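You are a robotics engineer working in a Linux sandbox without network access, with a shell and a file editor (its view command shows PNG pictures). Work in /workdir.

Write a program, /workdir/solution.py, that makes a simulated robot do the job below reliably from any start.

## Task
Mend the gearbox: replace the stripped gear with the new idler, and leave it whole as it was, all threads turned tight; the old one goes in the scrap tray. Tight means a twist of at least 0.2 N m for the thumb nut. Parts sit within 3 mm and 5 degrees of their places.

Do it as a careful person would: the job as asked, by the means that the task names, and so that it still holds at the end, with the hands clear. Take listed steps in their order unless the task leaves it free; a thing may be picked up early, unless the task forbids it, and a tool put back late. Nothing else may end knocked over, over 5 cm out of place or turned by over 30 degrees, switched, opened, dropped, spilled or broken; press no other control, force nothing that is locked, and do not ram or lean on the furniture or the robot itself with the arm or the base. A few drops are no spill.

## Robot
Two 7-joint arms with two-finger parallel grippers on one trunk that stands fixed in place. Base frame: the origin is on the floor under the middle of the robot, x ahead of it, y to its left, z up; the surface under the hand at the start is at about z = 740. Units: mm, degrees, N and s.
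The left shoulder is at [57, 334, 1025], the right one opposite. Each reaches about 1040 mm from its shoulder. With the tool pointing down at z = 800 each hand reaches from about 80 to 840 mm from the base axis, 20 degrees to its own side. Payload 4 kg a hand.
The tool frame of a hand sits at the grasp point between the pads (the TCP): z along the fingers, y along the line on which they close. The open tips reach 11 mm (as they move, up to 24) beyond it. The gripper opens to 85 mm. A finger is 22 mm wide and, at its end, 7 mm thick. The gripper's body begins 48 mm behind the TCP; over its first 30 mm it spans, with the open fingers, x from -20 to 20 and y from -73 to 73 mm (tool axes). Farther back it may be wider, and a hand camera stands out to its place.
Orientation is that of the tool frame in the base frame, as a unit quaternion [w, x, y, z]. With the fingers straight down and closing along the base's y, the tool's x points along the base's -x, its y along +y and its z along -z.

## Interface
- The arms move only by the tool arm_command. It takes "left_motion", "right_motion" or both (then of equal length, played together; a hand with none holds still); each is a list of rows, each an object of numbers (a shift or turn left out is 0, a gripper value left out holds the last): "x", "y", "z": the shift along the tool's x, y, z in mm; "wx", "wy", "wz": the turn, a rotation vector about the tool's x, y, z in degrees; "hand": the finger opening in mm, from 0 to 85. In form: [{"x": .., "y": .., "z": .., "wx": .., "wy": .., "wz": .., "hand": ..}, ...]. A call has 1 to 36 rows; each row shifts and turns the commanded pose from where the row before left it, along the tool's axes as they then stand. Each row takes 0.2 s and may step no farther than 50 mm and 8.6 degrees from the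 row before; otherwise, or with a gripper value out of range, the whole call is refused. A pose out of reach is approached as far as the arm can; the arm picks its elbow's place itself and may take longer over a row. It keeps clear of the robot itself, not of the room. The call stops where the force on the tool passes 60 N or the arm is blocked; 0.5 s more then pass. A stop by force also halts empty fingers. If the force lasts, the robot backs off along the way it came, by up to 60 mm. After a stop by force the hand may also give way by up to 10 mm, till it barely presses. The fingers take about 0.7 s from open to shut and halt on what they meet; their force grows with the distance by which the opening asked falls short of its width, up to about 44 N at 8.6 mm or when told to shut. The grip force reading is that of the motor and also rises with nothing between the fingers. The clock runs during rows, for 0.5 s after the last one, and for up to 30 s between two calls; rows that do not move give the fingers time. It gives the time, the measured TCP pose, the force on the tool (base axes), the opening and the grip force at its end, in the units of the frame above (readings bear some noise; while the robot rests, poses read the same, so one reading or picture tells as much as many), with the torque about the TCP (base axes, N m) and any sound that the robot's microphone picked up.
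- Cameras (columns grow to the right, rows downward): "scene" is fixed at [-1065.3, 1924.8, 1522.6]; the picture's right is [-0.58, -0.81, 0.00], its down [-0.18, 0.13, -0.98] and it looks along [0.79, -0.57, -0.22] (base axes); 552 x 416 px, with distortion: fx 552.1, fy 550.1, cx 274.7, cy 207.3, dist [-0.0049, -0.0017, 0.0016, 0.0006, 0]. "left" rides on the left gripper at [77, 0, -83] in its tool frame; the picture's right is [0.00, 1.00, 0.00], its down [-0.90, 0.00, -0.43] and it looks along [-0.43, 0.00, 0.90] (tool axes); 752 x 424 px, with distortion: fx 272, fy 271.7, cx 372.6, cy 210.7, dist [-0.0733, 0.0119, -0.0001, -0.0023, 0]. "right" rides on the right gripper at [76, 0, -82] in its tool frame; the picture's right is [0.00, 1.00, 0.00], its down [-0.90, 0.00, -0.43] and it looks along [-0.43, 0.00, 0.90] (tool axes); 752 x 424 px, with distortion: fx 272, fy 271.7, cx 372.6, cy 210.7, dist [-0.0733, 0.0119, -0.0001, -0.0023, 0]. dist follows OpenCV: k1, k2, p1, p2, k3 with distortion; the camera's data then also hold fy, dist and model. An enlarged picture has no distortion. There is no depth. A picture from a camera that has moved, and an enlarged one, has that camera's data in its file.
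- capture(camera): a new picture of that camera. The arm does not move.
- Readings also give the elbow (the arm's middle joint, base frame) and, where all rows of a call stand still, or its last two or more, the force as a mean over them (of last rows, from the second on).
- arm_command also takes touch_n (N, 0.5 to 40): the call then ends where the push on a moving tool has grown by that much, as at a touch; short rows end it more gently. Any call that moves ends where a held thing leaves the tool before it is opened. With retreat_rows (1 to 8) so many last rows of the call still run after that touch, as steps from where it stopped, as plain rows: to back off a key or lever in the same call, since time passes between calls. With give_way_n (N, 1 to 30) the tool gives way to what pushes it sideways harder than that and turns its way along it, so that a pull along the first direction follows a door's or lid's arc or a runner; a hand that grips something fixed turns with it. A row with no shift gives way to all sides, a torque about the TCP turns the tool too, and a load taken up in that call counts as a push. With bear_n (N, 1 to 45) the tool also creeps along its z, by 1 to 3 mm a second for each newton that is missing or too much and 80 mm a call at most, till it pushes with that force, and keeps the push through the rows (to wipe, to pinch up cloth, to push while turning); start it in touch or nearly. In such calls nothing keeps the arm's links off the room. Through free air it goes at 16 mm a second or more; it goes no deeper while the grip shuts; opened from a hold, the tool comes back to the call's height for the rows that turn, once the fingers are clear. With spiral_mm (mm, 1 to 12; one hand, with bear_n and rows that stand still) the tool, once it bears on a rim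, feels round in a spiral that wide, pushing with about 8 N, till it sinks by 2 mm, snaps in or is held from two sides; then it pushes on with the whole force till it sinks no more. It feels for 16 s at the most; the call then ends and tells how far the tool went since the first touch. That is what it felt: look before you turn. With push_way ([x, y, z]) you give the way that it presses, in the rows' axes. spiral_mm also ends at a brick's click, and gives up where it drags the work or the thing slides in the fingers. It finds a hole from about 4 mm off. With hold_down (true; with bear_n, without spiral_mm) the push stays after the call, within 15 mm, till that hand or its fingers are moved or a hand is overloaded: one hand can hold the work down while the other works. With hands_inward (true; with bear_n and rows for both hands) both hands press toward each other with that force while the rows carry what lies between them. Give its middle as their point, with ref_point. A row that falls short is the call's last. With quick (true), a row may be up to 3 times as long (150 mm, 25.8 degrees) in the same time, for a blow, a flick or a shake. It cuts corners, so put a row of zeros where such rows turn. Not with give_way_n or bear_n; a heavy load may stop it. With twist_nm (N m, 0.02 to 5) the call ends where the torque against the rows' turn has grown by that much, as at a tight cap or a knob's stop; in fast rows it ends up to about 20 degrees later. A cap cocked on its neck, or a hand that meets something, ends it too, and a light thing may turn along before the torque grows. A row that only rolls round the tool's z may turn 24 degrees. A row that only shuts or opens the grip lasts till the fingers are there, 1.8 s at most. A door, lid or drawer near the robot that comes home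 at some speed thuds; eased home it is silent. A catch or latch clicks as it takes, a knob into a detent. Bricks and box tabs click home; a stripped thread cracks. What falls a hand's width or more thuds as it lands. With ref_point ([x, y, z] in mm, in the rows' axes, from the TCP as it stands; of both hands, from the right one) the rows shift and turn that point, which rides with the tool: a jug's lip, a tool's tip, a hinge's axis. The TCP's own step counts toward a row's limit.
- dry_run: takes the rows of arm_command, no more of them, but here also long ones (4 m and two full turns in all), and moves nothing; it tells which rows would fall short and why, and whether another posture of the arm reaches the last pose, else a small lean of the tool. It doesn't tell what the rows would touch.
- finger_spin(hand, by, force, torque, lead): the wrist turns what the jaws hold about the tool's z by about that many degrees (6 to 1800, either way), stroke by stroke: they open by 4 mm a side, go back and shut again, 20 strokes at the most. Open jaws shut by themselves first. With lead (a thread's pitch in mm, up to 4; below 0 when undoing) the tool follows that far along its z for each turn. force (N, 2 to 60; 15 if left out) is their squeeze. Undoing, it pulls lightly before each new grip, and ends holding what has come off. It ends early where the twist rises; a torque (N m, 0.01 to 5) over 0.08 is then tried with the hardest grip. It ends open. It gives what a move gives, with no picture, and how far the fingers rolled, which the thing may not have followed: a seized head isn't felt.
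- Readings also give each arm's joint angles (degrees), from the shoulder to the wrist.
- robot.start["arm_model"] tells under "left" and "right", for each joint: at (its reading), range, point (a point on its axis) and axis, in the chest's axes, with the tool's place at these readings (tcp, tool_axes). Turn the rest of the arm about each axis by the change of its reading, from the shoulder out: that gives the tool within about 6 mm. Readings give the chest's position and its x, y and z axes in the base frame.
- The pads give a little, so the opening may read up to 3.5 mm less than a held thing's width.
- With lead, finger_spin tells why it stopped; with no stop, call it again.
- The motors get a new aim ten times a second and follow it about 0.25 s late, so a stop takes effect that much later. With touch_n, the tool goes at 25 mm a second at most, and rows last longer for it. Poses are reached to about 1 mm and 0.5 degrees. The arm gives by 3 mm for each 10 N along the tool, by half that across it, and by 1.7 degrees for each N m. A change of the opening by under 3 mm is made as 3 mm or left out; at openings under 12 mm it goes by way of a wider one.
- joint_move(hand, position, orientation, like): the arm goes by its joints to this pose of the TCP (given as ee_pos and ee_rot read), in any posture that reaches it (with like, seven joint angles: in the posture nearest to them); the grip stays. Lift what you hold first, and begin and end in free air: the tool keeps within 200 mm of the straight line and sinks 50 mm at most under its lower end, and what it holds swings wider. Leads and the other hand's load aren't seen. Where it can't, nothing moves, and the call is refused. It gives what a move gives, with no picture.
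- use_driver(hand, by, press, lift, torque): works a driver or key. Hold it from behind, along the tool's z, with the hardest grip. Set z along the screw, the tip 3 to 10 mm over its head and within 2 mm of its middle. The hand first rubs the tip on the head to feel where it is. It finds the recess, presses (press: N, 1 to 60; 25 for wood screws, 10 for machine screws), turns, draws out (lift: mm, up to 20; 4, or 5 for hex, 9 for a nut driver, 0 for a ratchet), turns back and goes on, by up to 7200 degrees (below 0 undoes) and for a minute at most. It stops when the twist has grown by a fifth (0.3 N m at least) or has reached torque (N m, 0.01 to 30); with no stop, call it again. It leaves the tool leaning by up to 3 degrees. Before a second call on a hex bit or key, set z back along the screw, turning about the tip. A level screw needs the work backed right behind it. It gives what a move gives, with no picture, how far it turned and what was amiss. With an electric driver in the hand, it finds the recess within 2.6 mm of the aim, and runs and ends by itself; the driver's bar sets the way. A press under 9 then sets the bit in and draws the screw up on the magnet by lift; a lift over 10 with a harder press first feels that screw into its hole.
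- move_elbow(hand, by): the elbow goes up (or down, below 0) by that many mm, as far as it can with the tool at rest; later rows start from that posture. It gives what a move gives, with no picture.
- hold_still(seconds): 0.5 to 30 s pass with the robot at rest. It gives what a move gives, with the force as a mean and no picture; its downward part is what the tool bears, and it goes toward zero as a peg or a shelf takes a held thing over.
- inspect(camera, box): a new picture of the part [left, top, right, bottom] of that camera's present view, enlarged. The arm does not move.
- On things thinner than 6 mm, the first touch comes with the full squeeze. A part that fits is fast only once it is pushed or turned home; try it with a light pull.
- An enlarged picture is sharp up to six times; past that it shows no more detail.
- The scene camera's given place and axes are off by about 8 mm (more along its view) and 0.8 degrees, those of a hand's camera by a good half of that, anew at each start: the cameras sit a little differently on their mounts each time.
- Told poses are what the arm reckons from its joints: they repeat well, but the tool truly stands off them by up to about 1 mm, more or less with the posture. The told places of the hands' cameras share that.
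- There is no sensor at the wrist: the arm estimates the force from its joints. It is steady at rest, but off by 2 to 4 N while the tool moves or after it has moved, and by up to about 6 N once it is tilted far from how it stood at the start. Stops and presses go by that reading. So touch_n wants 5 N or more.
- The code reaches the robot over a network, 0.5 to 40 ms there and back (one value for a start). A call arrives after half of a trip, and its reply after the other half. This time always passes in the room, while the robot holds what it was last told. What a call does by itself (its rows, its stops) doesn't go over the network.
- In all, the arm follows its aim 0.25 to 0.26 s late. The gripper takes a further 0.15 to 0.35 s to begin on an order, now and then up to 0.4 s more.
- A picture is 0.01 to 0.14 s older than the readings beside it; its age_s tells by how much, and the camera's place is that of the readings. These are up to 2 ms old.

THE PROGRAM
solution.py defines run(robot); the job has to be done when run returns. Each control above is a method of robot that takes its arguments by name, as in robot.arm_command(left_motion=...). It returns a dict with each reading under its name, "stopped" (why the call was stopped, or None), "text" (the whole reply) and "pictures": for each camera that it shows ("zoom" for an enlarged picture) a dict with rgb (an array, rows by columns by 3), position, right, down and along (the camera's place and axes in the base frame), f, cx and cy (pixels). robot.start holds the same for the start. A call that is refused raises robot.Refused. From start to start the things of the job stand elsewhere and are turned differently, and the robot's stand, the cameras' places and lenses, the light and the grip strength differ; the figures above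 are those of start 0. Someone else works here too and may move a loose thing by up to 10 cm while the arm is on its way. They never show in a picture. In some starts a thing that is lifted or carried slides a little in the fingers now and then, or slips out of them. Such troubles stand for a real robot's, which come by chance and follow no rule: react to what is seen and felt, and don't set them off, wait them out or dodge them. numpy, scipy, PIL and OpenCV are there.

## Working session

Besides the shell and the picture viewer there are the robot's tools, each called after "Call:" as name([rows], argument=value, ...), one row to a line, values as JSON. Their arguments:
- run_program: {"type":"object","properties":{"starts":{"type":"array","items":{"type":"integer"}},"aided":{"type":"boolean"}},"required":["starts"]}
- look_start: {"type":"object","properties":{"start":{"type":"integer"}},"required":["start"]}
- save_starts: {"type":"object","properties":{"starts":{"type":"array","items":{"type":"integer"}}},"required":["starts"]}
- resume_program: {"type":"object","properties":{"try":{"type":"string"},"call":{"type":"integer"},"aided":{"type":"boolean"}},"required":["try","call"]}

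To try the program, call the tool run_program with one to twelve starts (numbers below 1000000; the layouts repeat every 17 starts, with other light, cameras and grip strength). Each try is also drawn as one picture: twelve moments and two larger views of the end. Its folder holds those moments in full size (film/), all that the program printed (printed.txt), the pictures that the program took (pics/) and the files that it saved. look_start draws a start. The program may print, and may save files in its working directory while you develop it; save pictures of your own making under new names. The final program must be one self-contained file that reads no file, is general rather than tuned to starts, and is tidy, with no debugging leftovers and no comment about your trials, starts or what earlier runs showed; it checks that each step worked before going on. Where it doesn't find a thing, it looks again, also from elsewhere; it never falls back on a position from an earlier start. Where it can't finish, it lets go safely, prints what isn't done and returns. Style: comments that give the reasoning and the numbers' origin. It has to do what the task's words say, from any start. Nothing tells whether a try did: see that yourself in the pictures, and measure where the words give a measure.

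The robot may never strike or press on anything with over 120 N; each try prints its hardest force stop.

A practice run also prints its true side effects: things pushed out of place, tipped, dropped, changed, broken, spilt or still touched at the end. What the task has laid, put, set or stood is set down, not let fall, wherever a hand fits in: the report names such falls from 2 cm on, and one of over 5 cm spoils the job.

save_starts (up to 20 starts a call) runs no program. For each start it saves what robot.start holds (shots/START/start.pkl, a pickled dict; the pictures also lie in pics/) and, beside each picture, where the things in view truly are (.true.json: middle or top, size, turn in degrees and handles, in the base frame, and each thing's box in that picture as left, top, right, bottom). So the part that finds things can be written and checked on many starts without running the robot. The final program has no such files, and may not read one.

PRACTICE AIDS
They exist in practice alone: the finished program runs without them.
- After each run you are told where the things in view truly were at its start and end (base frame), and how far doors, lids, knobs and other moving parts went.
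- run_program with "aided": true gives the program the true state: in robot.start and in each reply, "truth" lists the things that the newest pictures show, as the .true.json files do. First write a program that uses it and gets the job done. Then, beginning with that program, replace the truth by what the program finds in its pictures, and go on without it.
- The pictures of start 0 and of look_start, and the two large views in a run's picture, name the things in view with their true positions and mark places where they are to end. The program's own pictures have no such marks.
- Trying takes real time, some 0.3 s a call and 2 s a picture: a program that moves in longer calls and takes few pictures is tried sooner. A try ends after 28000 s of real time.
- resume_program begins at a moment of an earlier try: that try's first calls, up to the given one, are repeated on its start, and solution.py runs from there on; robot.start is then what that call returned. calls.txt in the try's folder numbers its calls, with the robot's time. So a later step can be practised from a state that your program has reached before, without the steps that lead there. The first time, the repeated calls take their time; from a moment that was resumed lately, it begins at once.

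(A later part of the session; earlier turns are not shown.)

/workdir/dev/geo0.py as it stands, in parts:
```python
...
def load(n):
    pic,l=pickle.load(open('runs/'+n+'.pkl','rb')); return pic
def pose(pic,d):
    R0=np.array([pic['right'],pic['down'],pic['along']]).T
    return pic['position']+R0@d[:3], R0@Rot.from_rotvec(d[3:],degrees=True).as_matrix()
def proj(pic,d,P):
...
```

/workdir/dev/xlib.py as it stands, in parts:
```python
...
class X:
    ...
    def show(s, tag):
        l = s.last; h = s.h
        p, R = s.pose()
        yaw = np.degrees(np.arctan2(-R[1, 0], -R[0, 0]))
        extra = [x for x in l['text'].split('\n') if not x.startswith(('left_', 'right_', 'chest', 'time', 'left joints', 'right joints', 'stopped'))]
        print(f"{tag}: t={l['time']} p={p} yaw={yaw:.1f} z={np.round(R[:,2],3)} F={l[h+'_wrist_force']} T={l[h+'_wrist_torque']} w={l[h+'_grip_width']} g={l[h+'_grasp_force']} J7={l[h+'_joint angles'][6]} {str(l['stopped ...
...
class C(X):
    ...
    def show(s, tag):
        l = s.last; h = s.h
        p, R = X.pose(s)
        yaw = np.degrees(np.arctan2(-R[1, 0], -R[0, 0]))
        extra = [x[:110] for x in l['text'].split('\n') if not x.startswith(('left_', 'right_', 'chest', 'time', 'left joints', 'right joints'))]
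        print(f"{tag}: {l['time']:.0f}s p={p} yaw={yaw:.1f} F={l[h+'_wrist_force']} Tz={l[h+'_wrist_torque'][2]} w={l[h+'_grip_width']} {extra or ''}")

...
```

View /tmp/a.png

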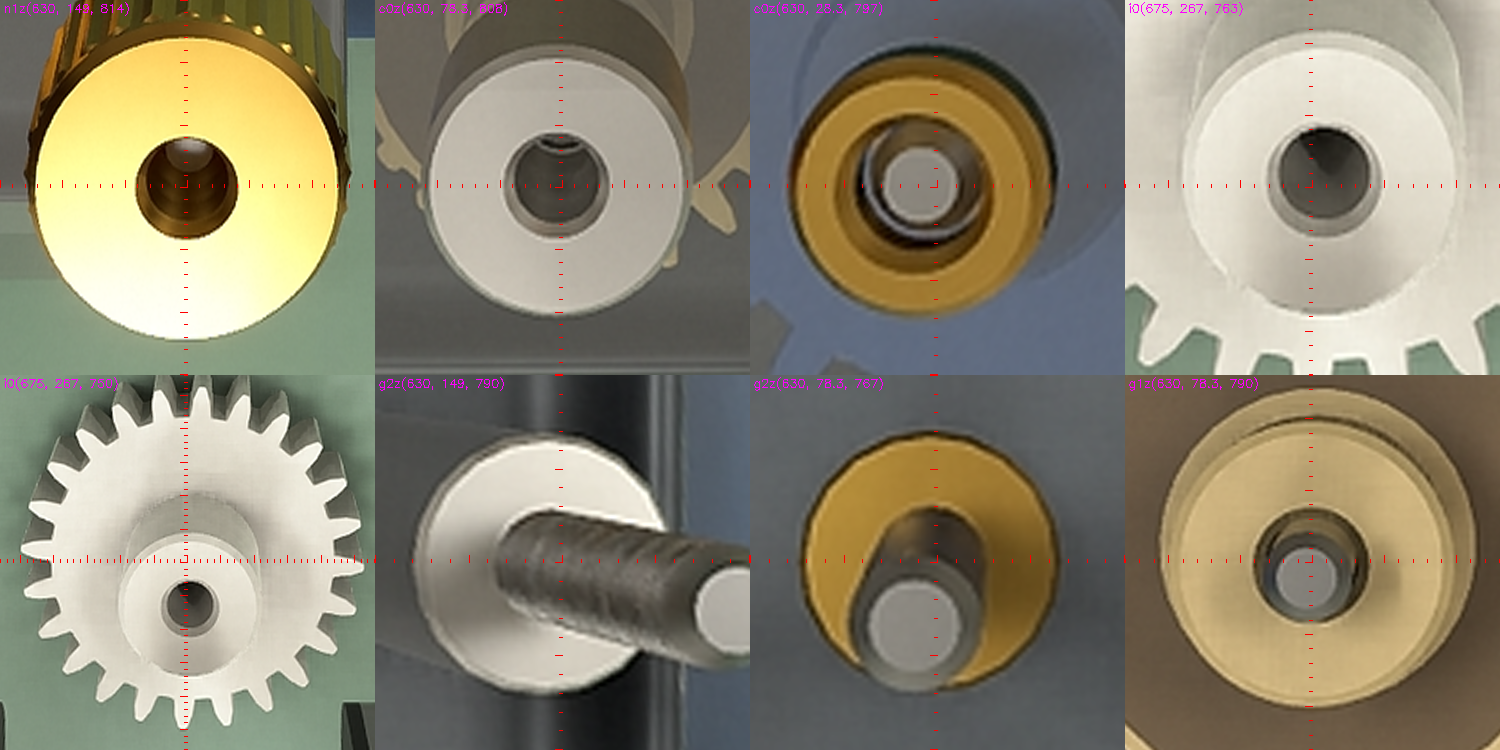

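```bash
cd /workdir && df -h . | tail -1 && cat > src/00_head.py <<'EOF'
"""Mend the gearbox: nuts off, cover off, stripped gear to the scrap tray, new idler in,
cover on, nuts on and tight.

Everything is found with the hand cameras. Each hand first calibrates its camera on the
gearbox, since the mounts are off by several mm. Every part has a round, flat top face with
a bore, and the two circles of that face give its place, on the bench and in the fingers.
Units are mm, degrees, N and N m, in the robot's base frame.
"""
from collections import namedtuple

import cv2
import numpy as np
from scipy import ndimage
from scipy.optimize import least_squares
from scipy.spatial.transform import Rotation

# ---------------------------------------------------------------------------- the parts
# Sizes were measured in rectified close-ups. Heights count from the bench top, and places
# on the gearbox from its middle, along its length toward the brass pinion.
BENCH_Z = 740.0                 # "about", by the task; the calibration refines it
STUD_AT = (84.0, -84.0)
SHAFT_AT = 13.4                 # the idler's shaft, under the cover's knob
BUSH_BACK = 50.0                # output shaft and cover bush: module 2, (24 + 26) teeth
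GEAR_SEAT, COVER_SEAT, NUT_SEAT = 27.0, 50.0, 55.0
SHAFT_TOP, STUD_TOP = 57.0, 68.5
BUSH_HEIGHT = 7.2               # over the cover's underside
GEAR_FACE = 10.0                # thickness of the toothed disc
TEETH = 24
THREAD_PITCH = 1.0              # M6
THREAD_LENGTH = 6.0             # a nut rises this far before it is free
BOX_HALF = (121.0, 40.0)        # the gearbox's base plate
COVER_HALF = (98.0, 25.0)
TRAY_HALF, TRAY_HEIGHT, TRAY_FLOOR = (55.0, 45.0), 25.0, 4.0

# rings: radii of the flat top's rim and of its bore's chamfer; width: where it is gripped;
# depth: how far below the top the fingertips reach, 2 to 4 mm short of what lies beneath.
Kind = namedtuple("Kind", "name rings height radius width depth")
NUT = Kind("thumb nut", (12.1, 4.1), 19.0, 13.0, 26.0, 14.0)
COVER = Kind("cover", (10.2, 4.15), 18.0, 25.0, 22.0, 10.5)
OLD_GEAR = Kind("stripped gear", (9.25, 4.0), 23.0, 26.0, 20.0, 10.5)
IDLER = Kind("idler", (9.25, 4.0), 23.0, 26.0, 20.0, 10.5)
BUSH_RINGS = (5.7, 4.15)
PILLAR_RINGS = (6.6,)
PIN_RINGS = (2.0,)              # the flat end of a stud or shaft

UP = np.array([0.0, 0.0, 1.0])


class Failed(Exception):
    """A step could not be done, even after trying again."""


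def heading(angle):
    return np.array([np.cos(np.radians(angle)), np.sin(np.radians(angle)), 0.0])


def bearing(vector):
    return float(np.degrees(np.arctan2(vector[1], vector[0])))


def wrap(angle, period=360.0):
    return (angle + period / 2) % period - period / 2


def gap(a, b):
    """Horizontal distance."""
    return float(np.hypot(a[0] - b[0], a[1] - b[1]))


def at_height(point, z):
    return np.array([point[0], point[1], z], float)


def turn(rotation_vector):
    return Rotation.from_rotvec(np.asarray(rotation_vector, float), degrees=True).as_matrix()


def slant(normal):
    """Angle between a unit vector and the vertical."""
    return float(np.degrees(np.arccos(np.clip(normal[2], -1, 1))))


EOF
cat > src/10_vision.py <<'EOF'
# ---------------------------------------------------------------------------- pictures
class Eye:
    """What has been learnt about one hand camera."""

    def __init__(self):
        self.error = np.zeros(6)    # its true pose in the told one: shift, rotation vector
        self.bench_tint = None      # the bench's colour as this camera sees it


class View:
    """One picture with its camera; it always uses the eye's newest calibration."""

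    def __init__(self, picture, eye):
        self.eye = eye
        self.rgb = np.ascontiguousarray(picture["rgb"])
        self.told_place = np.asarray(picture["position"], float)
        self.told_axes = np.array([picture[k] for k in ("right", "down", "along")], float).T
        self.focal = np.array([picture["f"], picture.get("fy", picture["f"])], float)
        self.centre = np.array([picture["cx"], picture["cy"]], float)
        self.dist = np.asarray(picture.get("dist", np.zeros(5)), float)
        self.size = np.array(self.rgb.shape[1::-1])
        self._colours = None

    def camera(self, error=None):
        error = self.eye.error if error is None else error
        return self.told_place + self.told_axes @ error[:3], self.told_axes @ turn(error[3:])

    def project(self, points, error=None):
        place, axes = self.camera(error)
        local = (np.asarray(points, float) - place) @ axes
        depth = np.maximum(local[..., 2], 1e-3)
        x, y = local[..., 0] / depth, local[..., 1] / depth
        r2 = np.minimum(x * x + y * y, 5.0)     # beyond the picture's corners the model folds back
        k1, k2, p1, p2, k3 = self.dist
        gain = 1 + r2 * (k1 + r2 * (k2 + r2 * k3))
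        xc, yc = np.clip(x, -3, 3), np.clip(y, -3, 3)
        u = x * gain + 2 * p1 * xc * yc + p2 * (r2 + 2 * xc * xc)
        v = y * gain + p1 * (r2 + 2 * yc * yc) + 2 * p2 * xc * yc
        return np.clip(np.stack([u, v], -1) * self.focal + self.centre, -1e4, 1e4)

    def rays(self, pixels):
        flat = ((np.reshape(pixels, (-1, 2)) - self.centre) / self.focal)[:, None, :]
        ideal = cv2.undistortPoints(flat, np.eye(3), self.dist)[:, 0]
        rays = np.c_[ideal, np.ones(len(ideal))] @ self.camera()[1].T
        return rays.reshape(np.shape(pixels)[:-1] + (3,))

    def on_plane(self, pixels, z):
        place, rays = self.camera()[0], self.rays(pixels)
        return place + rays * ((z - place[2]) / np.minimum(rays[..., 2], -1e-3))[..., None]

    def sees(self, points, border=0.0):
        pixels = self.project(points)
        return np.all((pixels >= border) & (pixels <= self.size - 1 - border), -1)

    def sample(self, image, points, outside=cv2.BORDER_CONSTANT):
        """The image's values at a two-dimensional array of world points."""
        pixels = self.project(points).astype(np.float32)
        return cv2.remap(image, pixels[..., 0], pixels[..., 1], cv2.INTER_LINEAR, borderMode=outside)

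    def share(self, colour, points):
        """The share of the points at which that colour is seen."""
        return float(self.sample(self.colours()[colour].astype(np.float32), points[None]).mean())

    def pixel_size(self, point):
        place, axes = self.camera()
        return float(max((point - place) @ axes[:, 2], 1.0) / self.focal[0])

    def colours(self):
        """Masks of the colours that matter. The cameras' casts differ a lot, so hues are log
        ratios (red/green, blue/green) taken relative to the green bench top."""
        if self._colours is None:
            logs = np.log(cv2.GaussianBlur(self.rgb.astype(np.float32), (0, 0), 0.9) + 8)
            tint, level = logs[..., ::2] - logs[..., 1:2], logs[..., 1]
            if self.eye.bench_tint is None:
                self.eye.bench_tint = find_bench_tint(tint[level > np.log(70)])
            red, blue = np.moveaxis(tint - self.eye.bench_tint, -1, 0)
            bench = (np.abs(red) < 0.095) & (np.abs(blue) < 0.13) & (level > np.log(55))
            light = level - (np.median(level[bench]) if bench.any() else np.log(160))
            bench &= light > -0.7
            self._colours = {
                "bench": bench,
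                "white": (red > 0.12) & (red < 0.36) & (blue > -0.05) & (blue < 0.32) & (light > -0.45),
                "beige": (red > 0.27) & (red < 0.65) & (blue > -0.55) & (blue < 0.0) & (light > -0.9),
                "brass": (red > 0.1) & (red < 0.85) & (blue < -0.55) & (light > -1.3),
                "blue": (red < 0.1) & (blue > 0.33) & (light > -1.5),
                "red": (red > 0.85) & (blue > -0.1) & (light > -2.4),
            }
        return self._colours

    def blobs(self, colour, z, least_width, most_width):
        """Patches of a colour, as outlines on the plane at height z, whose narrow side is in range."""
        mask = cv2.morphologyEx(self.colours()[colour].astype(np.uint8), cv2.MORPH_CLOSE, np.ones((3, 3)))
        found = []
        for contour in cv2.findContours(mask, cv2.RETR_EXTERNAL, cv2.CHAIN_APPROX_NONE)[0]:
            if len(contour) < 16:
                continue
            outline = self.on_plane(contour[:, 0].astype(float), z)[:, :2].astype(np.float32)
            middle, sides, _ = cv2.minAreaRect(outline)
            if least_width <= min(sides) <= most_width:
                found.append(Blob(at_height(middle, z), min(sides), max(sides), outline))
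        return found


Blob = namedtuple("Blob", "middle width length outline")


def find_bench_tint(tints):
    """The greenest of the large colour clusters; the floor and the leaflets are redder."""
    counts, red, blue = np.histogram2d(*tints.T, bins=100, range=[[-1, 1], [-1.3, 0.7]])
    mass = ndimage.uniform_filter(counts, 5) * 25 / len(tints)
    smooth = ndimage.gaussian_filter(counts, 1.2)
    peaks = np.argwhere((smooth == ndimage.maximum_filter(smooth, 7)) & (mass > 0.04))
    if not len(peaks):
        peaks = np.argwhere(smooth == smooth.max())
    centres = np.c_[red[peaks[:, 0]], blue[peaks[:, 1]]] + 0.01
    best = centres[np.argmin(2 * centres[:, 0] + np.maximum(centres[:, 1], 0) * 4)]
    return np.median(tints[np.all(np.abs(tints - best) < 0.07, 1)], 0)


# ---------------------------------------------------------------------------- round faces
Face = namedtuple("Face", "centre normal quality")


def plane_axes(normal):
    first = np.cross([0.0, 1.0, 0.0], normal)
    first /= np.linalg.norm(first)
    return first, np.cross(normal, first)


def edge_field(image):
    """Edge directions as doubled angles, so that dark-to-light and light-to-dark agree, with
    a weight that saturates: polished metal makes any contrast from faint to glaring."""
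    gx = cv2.Sobel(image, cv2.CV_32F, 0, 1, scale=0.125)
    gy = cv2.Sobel(image, cv2.CV_32F, 1, 0, scale=0.125)
    xx, yy, xy = (gx * gx).sum(-1), (gy * gy).sum(-1), (gx * gy).sum(-1)
    scale = xx + yy + max(20.0, 6 * float(np.median(xx + yy)))
    return (xx - yy) / scale, 2 * xy / scale


def search_face(view, rings, guess, reach, normal=UP):
    """Where, within reach of the guess and in its plane, the edges best form these circles."""
    step = float(np.clip(view.pixel_size(guess), 0.2, 0.45))
    inner = int(np.ceil((max(rings) + 1.5) / step))
    half = inner + int(np.ceil(reach / step))
    ex, ey = plane_axes(normal)
    a, b = np.mgrid[-half:half + 1, -half:half + 1] * step
    image = view.sample(view.rgb, guess + a[..., None] * ex + b[..., None] * ey, cv2.BORDER_REPLICATE)
    field = edge_field(cv2.GaussianBlur(image.astype(np.float32), (0, 0), 0.8))
    a, b = np.mgrid[-inner:inner + 1, -inner:inner + 1] * step
    radius, angle = np.hypot(a, b), 2 * np.arctan2(b, a)
    bands = [np.exp(-0.5 * ((radius - r) / step) ** 2) for r in rings]
    weight = sum(band / band.sum() for band in bands) / len(rings)
    score = sum(cv2.matchTemplate(part, (weight * wave(angle)).astype(np.float32), cv2.TM_CCORR)
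                for part, wave in zip(field, (np.cos, np.sin)))
    i, j = np.unravel_index(np.argmax(score), score.shape)
    middle = half - inner
    return guess + (i - middle) * step * ex + (j - middle) * step * ey, float(score[i, j])


def ring_edges(view, image, rings, centre, normal, span):
    """Rays through the strongest edge within span of each circle, every 5 degrees."""
    ex, ey = plane_axes(normal)
    angles = np.radians(np.arange(0, 360, 5.0))
    spokes = np.tile(np.outer(np.cos(angles), ex) + np.outer(np.sin(angles), ey), (len(rings), 1))
    radii = np.repeat(rings, len(angles))
    offsets = np.linspace(-span, span, 25)
    points = centre + spokes[:, None] * (radii[:, None] + offsets)[..., None]
    profile = view.sample(image, points, cv2.BORDER_REPLICATE)
    slope = np.linalg.norm(np.gradient(profile, offsets, axis=1), axis=2)
    slope = ndimage.gaussian_filter1d(slope, 1.5, axis=1, mode="nearest")
    peak = np.zeros(slope.shape, bool)
    peak[:, 1:-1] = (slope[:, 1:-1] >= slope[:, :-2]) & (slope[:, 1:-1] > slope[:, 2:])
    ranked = slope * peak * np.exp(-0.5 * (offsets / (0.6 * span)) ** 2)
    rows, best = np.arange(len(radii)), np.clip(ranked.argmax(1), 1, len(offsets) - 2)
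    before, here, after = (slope[rows, best + k] for k in (-1, 0, 1))
    shift = np.clip(0.5 * (before - after) / np.minimum(before - 2 * here + after, -1e-6), -1, 1)
    edges = centre + spokes * (radii + offsets[best] + shift * (offsets[1] - offsets[0]))[:, None]
    # Below some 4 grey levels a pixel it is grain, not an edge.
    good = peak[rows, best] & (here * view.pixel_size(centre) > 4) & view.sees(edges, 1)
    return edges[good] - view.camera()[0], radii[good], len(radii)


def fit_face(view, rings, centre, normal=UP, free=2):
    """Refine a face's pose. free: 2 keeps it in its plane, 3 also takes its distance from its
    size, 5 also its tilt from its shape. The quality is the share of the circles that fits."""
    image = cv2.GaussianBlur(view.rgb.astype(np.float32), (0, 0), 0.7)
    place, grain = view.camera()[0], max(0.06, 0.35 * view.pixel_size(centre))
    quality = 0.0
    for span in (0.8, 0.55, 0.45):
        rays, radii, total = ring_edges(view, image, rings, centre, normal, max(span, 5 * grain))
        if len(radii) < 0.2 * total:
            return Face(centre, normal, 0.0)
        ex, ey = plane_axes(normal)

        def posed(values):
            v = np.r_[values, np.zeros(5 - free)]
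            return centre + v[0] * ex + v[1] * ey + v[2] * normal, turn(v[3] * ex + v[4] * ey) @ normal

        def misfit(values):
            c, n = posed(values)
            hits = place + rays * ((c - place) @ n / (rays @ n))[:, None]
            return np.linalg.norm(hits - c, axis=1) - radii

        result = least_squares(misfit, np.zeros(free), loss="cauchy", f_scale=grain, max_nfev=30)
        centre, normal = posed(result.x)
        quality = float(np.sum(np.abs(result.fun) < 2 * grain) / total)
    return Face(centre, normal, quality)


def find_face(view, rings, guess, reach, free=2, heights=(0.0,), normal=UP):
    """The best face near the guess; heights are tried along the line of sight."""
    sight = guess - view.camera()[0]
    starts = [search_face(view, rings, guess + sight * h / (sight @ normal), reach, normal) for h in heights]
    starts.sort(key=lambda start: -start[1])
    faces = [fit_face(view, rings, centre, normal, free) for centre, _ in starts[:2]]
    return max(faces, key=lambda face: face.quality)


def tooth_phase(view, hub_top, normal=UP):
    """Bearing of a tooth's middle (modulo the tooth pitch) and how clearly the teeth show.
    The teeth's top faces are lighter than their flanks and than what lies between them."""
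    ex, ey = plane_axes(normal)
    angles = np.radians(np.arange(0, 360, 0.5))
    spokes = np.outer(np.cos(angles), ex) + np.outer(np.sin(angles), ey)
    disc = hub_top - normal * (IDLER.height - GEAR_FACE)
    points = disc + spokes * np.linspace(22.6, 24.6, 5)[:, None, None]
    profile = view.sample(view.rgb[..., 0].astype(np.float32), points).mean(0)
    per_tooth = profile.reshape(TEETH, -1)
    per_tooth = per_tooth - per_tooth.mean(1, keepdims=True)
    waves = (per_tooth * np.exp(1j * TEETH * angles).reshape(TEETH, -1)).mean(1)
    # Each tooth votes with at most the weight of a clear one, so fingers and gaps don't sway it.
    vote = np.mean(waves / (np.abs(waves) + 6.0))
    return float(np.degrees(np.angle(vote)) / TEETH), float(np.abs(vote))


EOF
cat > src/20_box.py <<'EOF'
# ---------------------------------------------------------------------------- the gearbox
class Box(namedtuple("Box", "middle yaw")):
    """The gearbox's pose: its middle on the bench top, and the bearing of its length."""

    def point(self, along, height=0.0, across=0.0):
        return self.middle + along * heading(self.yaw) + across * heading(self.yaw + 90) + height * UP


def gearbox_candidates(views):
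    """Poses at which two brass patches lie a stud spacing apart, best first. They are ranked
    by the blue output gear and base plate; the leaflet's drawings are too small to pass."""
    z = BENCH_Z + NUT_SEAT + 0.7 * NUT.height
    nuts = [b.middle for view in views for b in view.blobs("brass", z, 14, 42) if b.length < 55]
    blue = [(SHAFT_AT - BUSH_BACK + 17 * np.cos(a), GEAR_SEAT + GEAR_FACE, 17 * np.sin(a))
            for a in np.arange(0, 6.28, 0.4)]
    blue += [(end * 110.0, 5.0, across) for end in (-1, 1) for across in (-16.0, -6.0, 6.0, 16.0)]
    plain = [(along, GEAR_SEAT + GEAR_FACE, across) for along in (20.0, 35.0, 50.0) for across in (-12.0, 12.0)]
    ranked = []
    for first in nuts:
        for second in nuts:
            if abs(gap(first, second) - 2 * STUD_AT[0]) < 16:
                box = Box(at_height((first + second) / 2, BENCH_Z), bearing(first - second))
                should, should_not = (np.array([box.point(*p) for p in group]) for group in (blue, plain))
                score = max(view.share("blue", should) - view.share("blue", should_not)
                            - view.share("bench", should_not) for view in views)
                ranked.append((score, box))
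    ranked.sort(key=lambda entry: -entry[0])
    distinct = []
    for score, box in ranked:
        if score > 0.2 and all(gap(box.middle, other.middle) > 30 for other in distinct):
            distinct.append(box)
    return distinct


EOF
cat > dev/t_coarse.py <<'EOF'
import pickle,json,sys,glob
exec(''.join(open(f).read() for f in sorted(glob.glob('src/[012]0*.py'))))
np.set_printoptions(suppress=True,precision=2)
tiles=[]
for i in sorted(int(d.split('/')[1]) for d in glob.glob('shots/*')):
    s=pickle.load(open(f'shots/{i}/start.pkl','rb'))
    T={t['name']:t for t in json.load(open(f'shots/{i}/pics/000_scene.true.json'))['things']}
    vs=[View(s['pictures'][h],Eye()) for h in ('left','right')]
    c=gearbox_candidates(vs)
    print(i,[(b.middle[:2]-T['gearbox cover']['centre'][:2],round(wrap(b.yaw-180-T['gearbox cover']['yaw']),1)) for b in c],[v.eye.bench_tint for v in vs])
    for v in vs:
        m=v.colours(); im=(v.rgb*0.25).astype(np.uint8)
        for k,col in dict(bench=(0,160,0),white=(255,255,255),beige=(150,110,90),brass=(255,220,0),blue=(0,80,255),red=(255,0,0)).items(): im[m[k]]=col
        if str(i) in sys.argv[1:]: tiles.append(im[:,:,::-1])
if tiles: cv2.imwrite('/tmp/a.png',np.vstack([np.hstack(tiles[k:k+2]) for k in range(0,len(tiles),2)]))
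EOF
python3 dev/t_coarse.py 2 10 15
```

```text
/dev/vda        252G  1.6G   80G   2% /
0 [(array([-4.26, -5.98]), 0.1)] [array([-0.15, -0.16], dtype=float32), array([-0.17, -0.15], dtype=float32)]
1 [] [array([-0.09, -0.19], dtype=float32), array([-0.08, -0.24], dtype=float32)]
2 [(array([-4.42,  2.57]), -0.2)] [array([-0.11, -0.26], dtype=float32), array([-0.11, -0.25], dtype=float32)]
3 [] [array([-0.12, -0.22], dtype=float32), array([-0.09, -0.22], dtype=float32)]
4 [] [array([-0.16, -0.21], dtype=float32), array([-0.11, -0.22], dtype=float32)]
5 [] [array([-0.12, -0.19], dtype=float32), array([-0.12, -0.23], dtype=float32)]
6 [(array([-10.77,   4.36]), 1.0)] [array([-0.13, -0.23], dtype=float32), array([-0.1 , -0.19], dtype=float32)]
7 [] [array([-0.07, -0.27], dtype=float32), array([-0.11, -0.25], dtype=float32)]
8 [] [array([-0.1 , -0.22], dtype=float32), array([-0.1 , -0.23], dtype=float32)]
9 [] [array([-0.08, -0.22], dtype=float32), array([-0.13, -0.16], dtype=float32)]
10 [] [array([-0.1 , -0.18], dtype=float32), array([ 0.03, -0.27], dtype=float32)]
11 [(array([-1.82, -3.01]), -1.6)] [array([-0.12, -0.16], dtype=float32), array([-0.16, -0.17], dtype=float32)]
12 [] [array([-0.07, -0.25], dtype=float32), array([-0.07, -0.22], dtype=float32)]
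13 [(array([-3.13, -4.32]), -3.5)] [array([-0.13, -0.25], dtype=float32), array([-0.11, -0.24], dtype=float32)]
14 [] [array([-0.08, -0.21], dtype=float32), array([-0.11, -0.21], dtype=float32)]
15 [(array([-11.33, -11.63]), -2.6)] [array([-0.16, -0.21], dtype=float32), array([-0.14, -0.22], dtype=float32)]
16 [] [array([-0.09, -0.24], dtype=float32), array([-0.13, -0.2 ], dtype=float32)]
```

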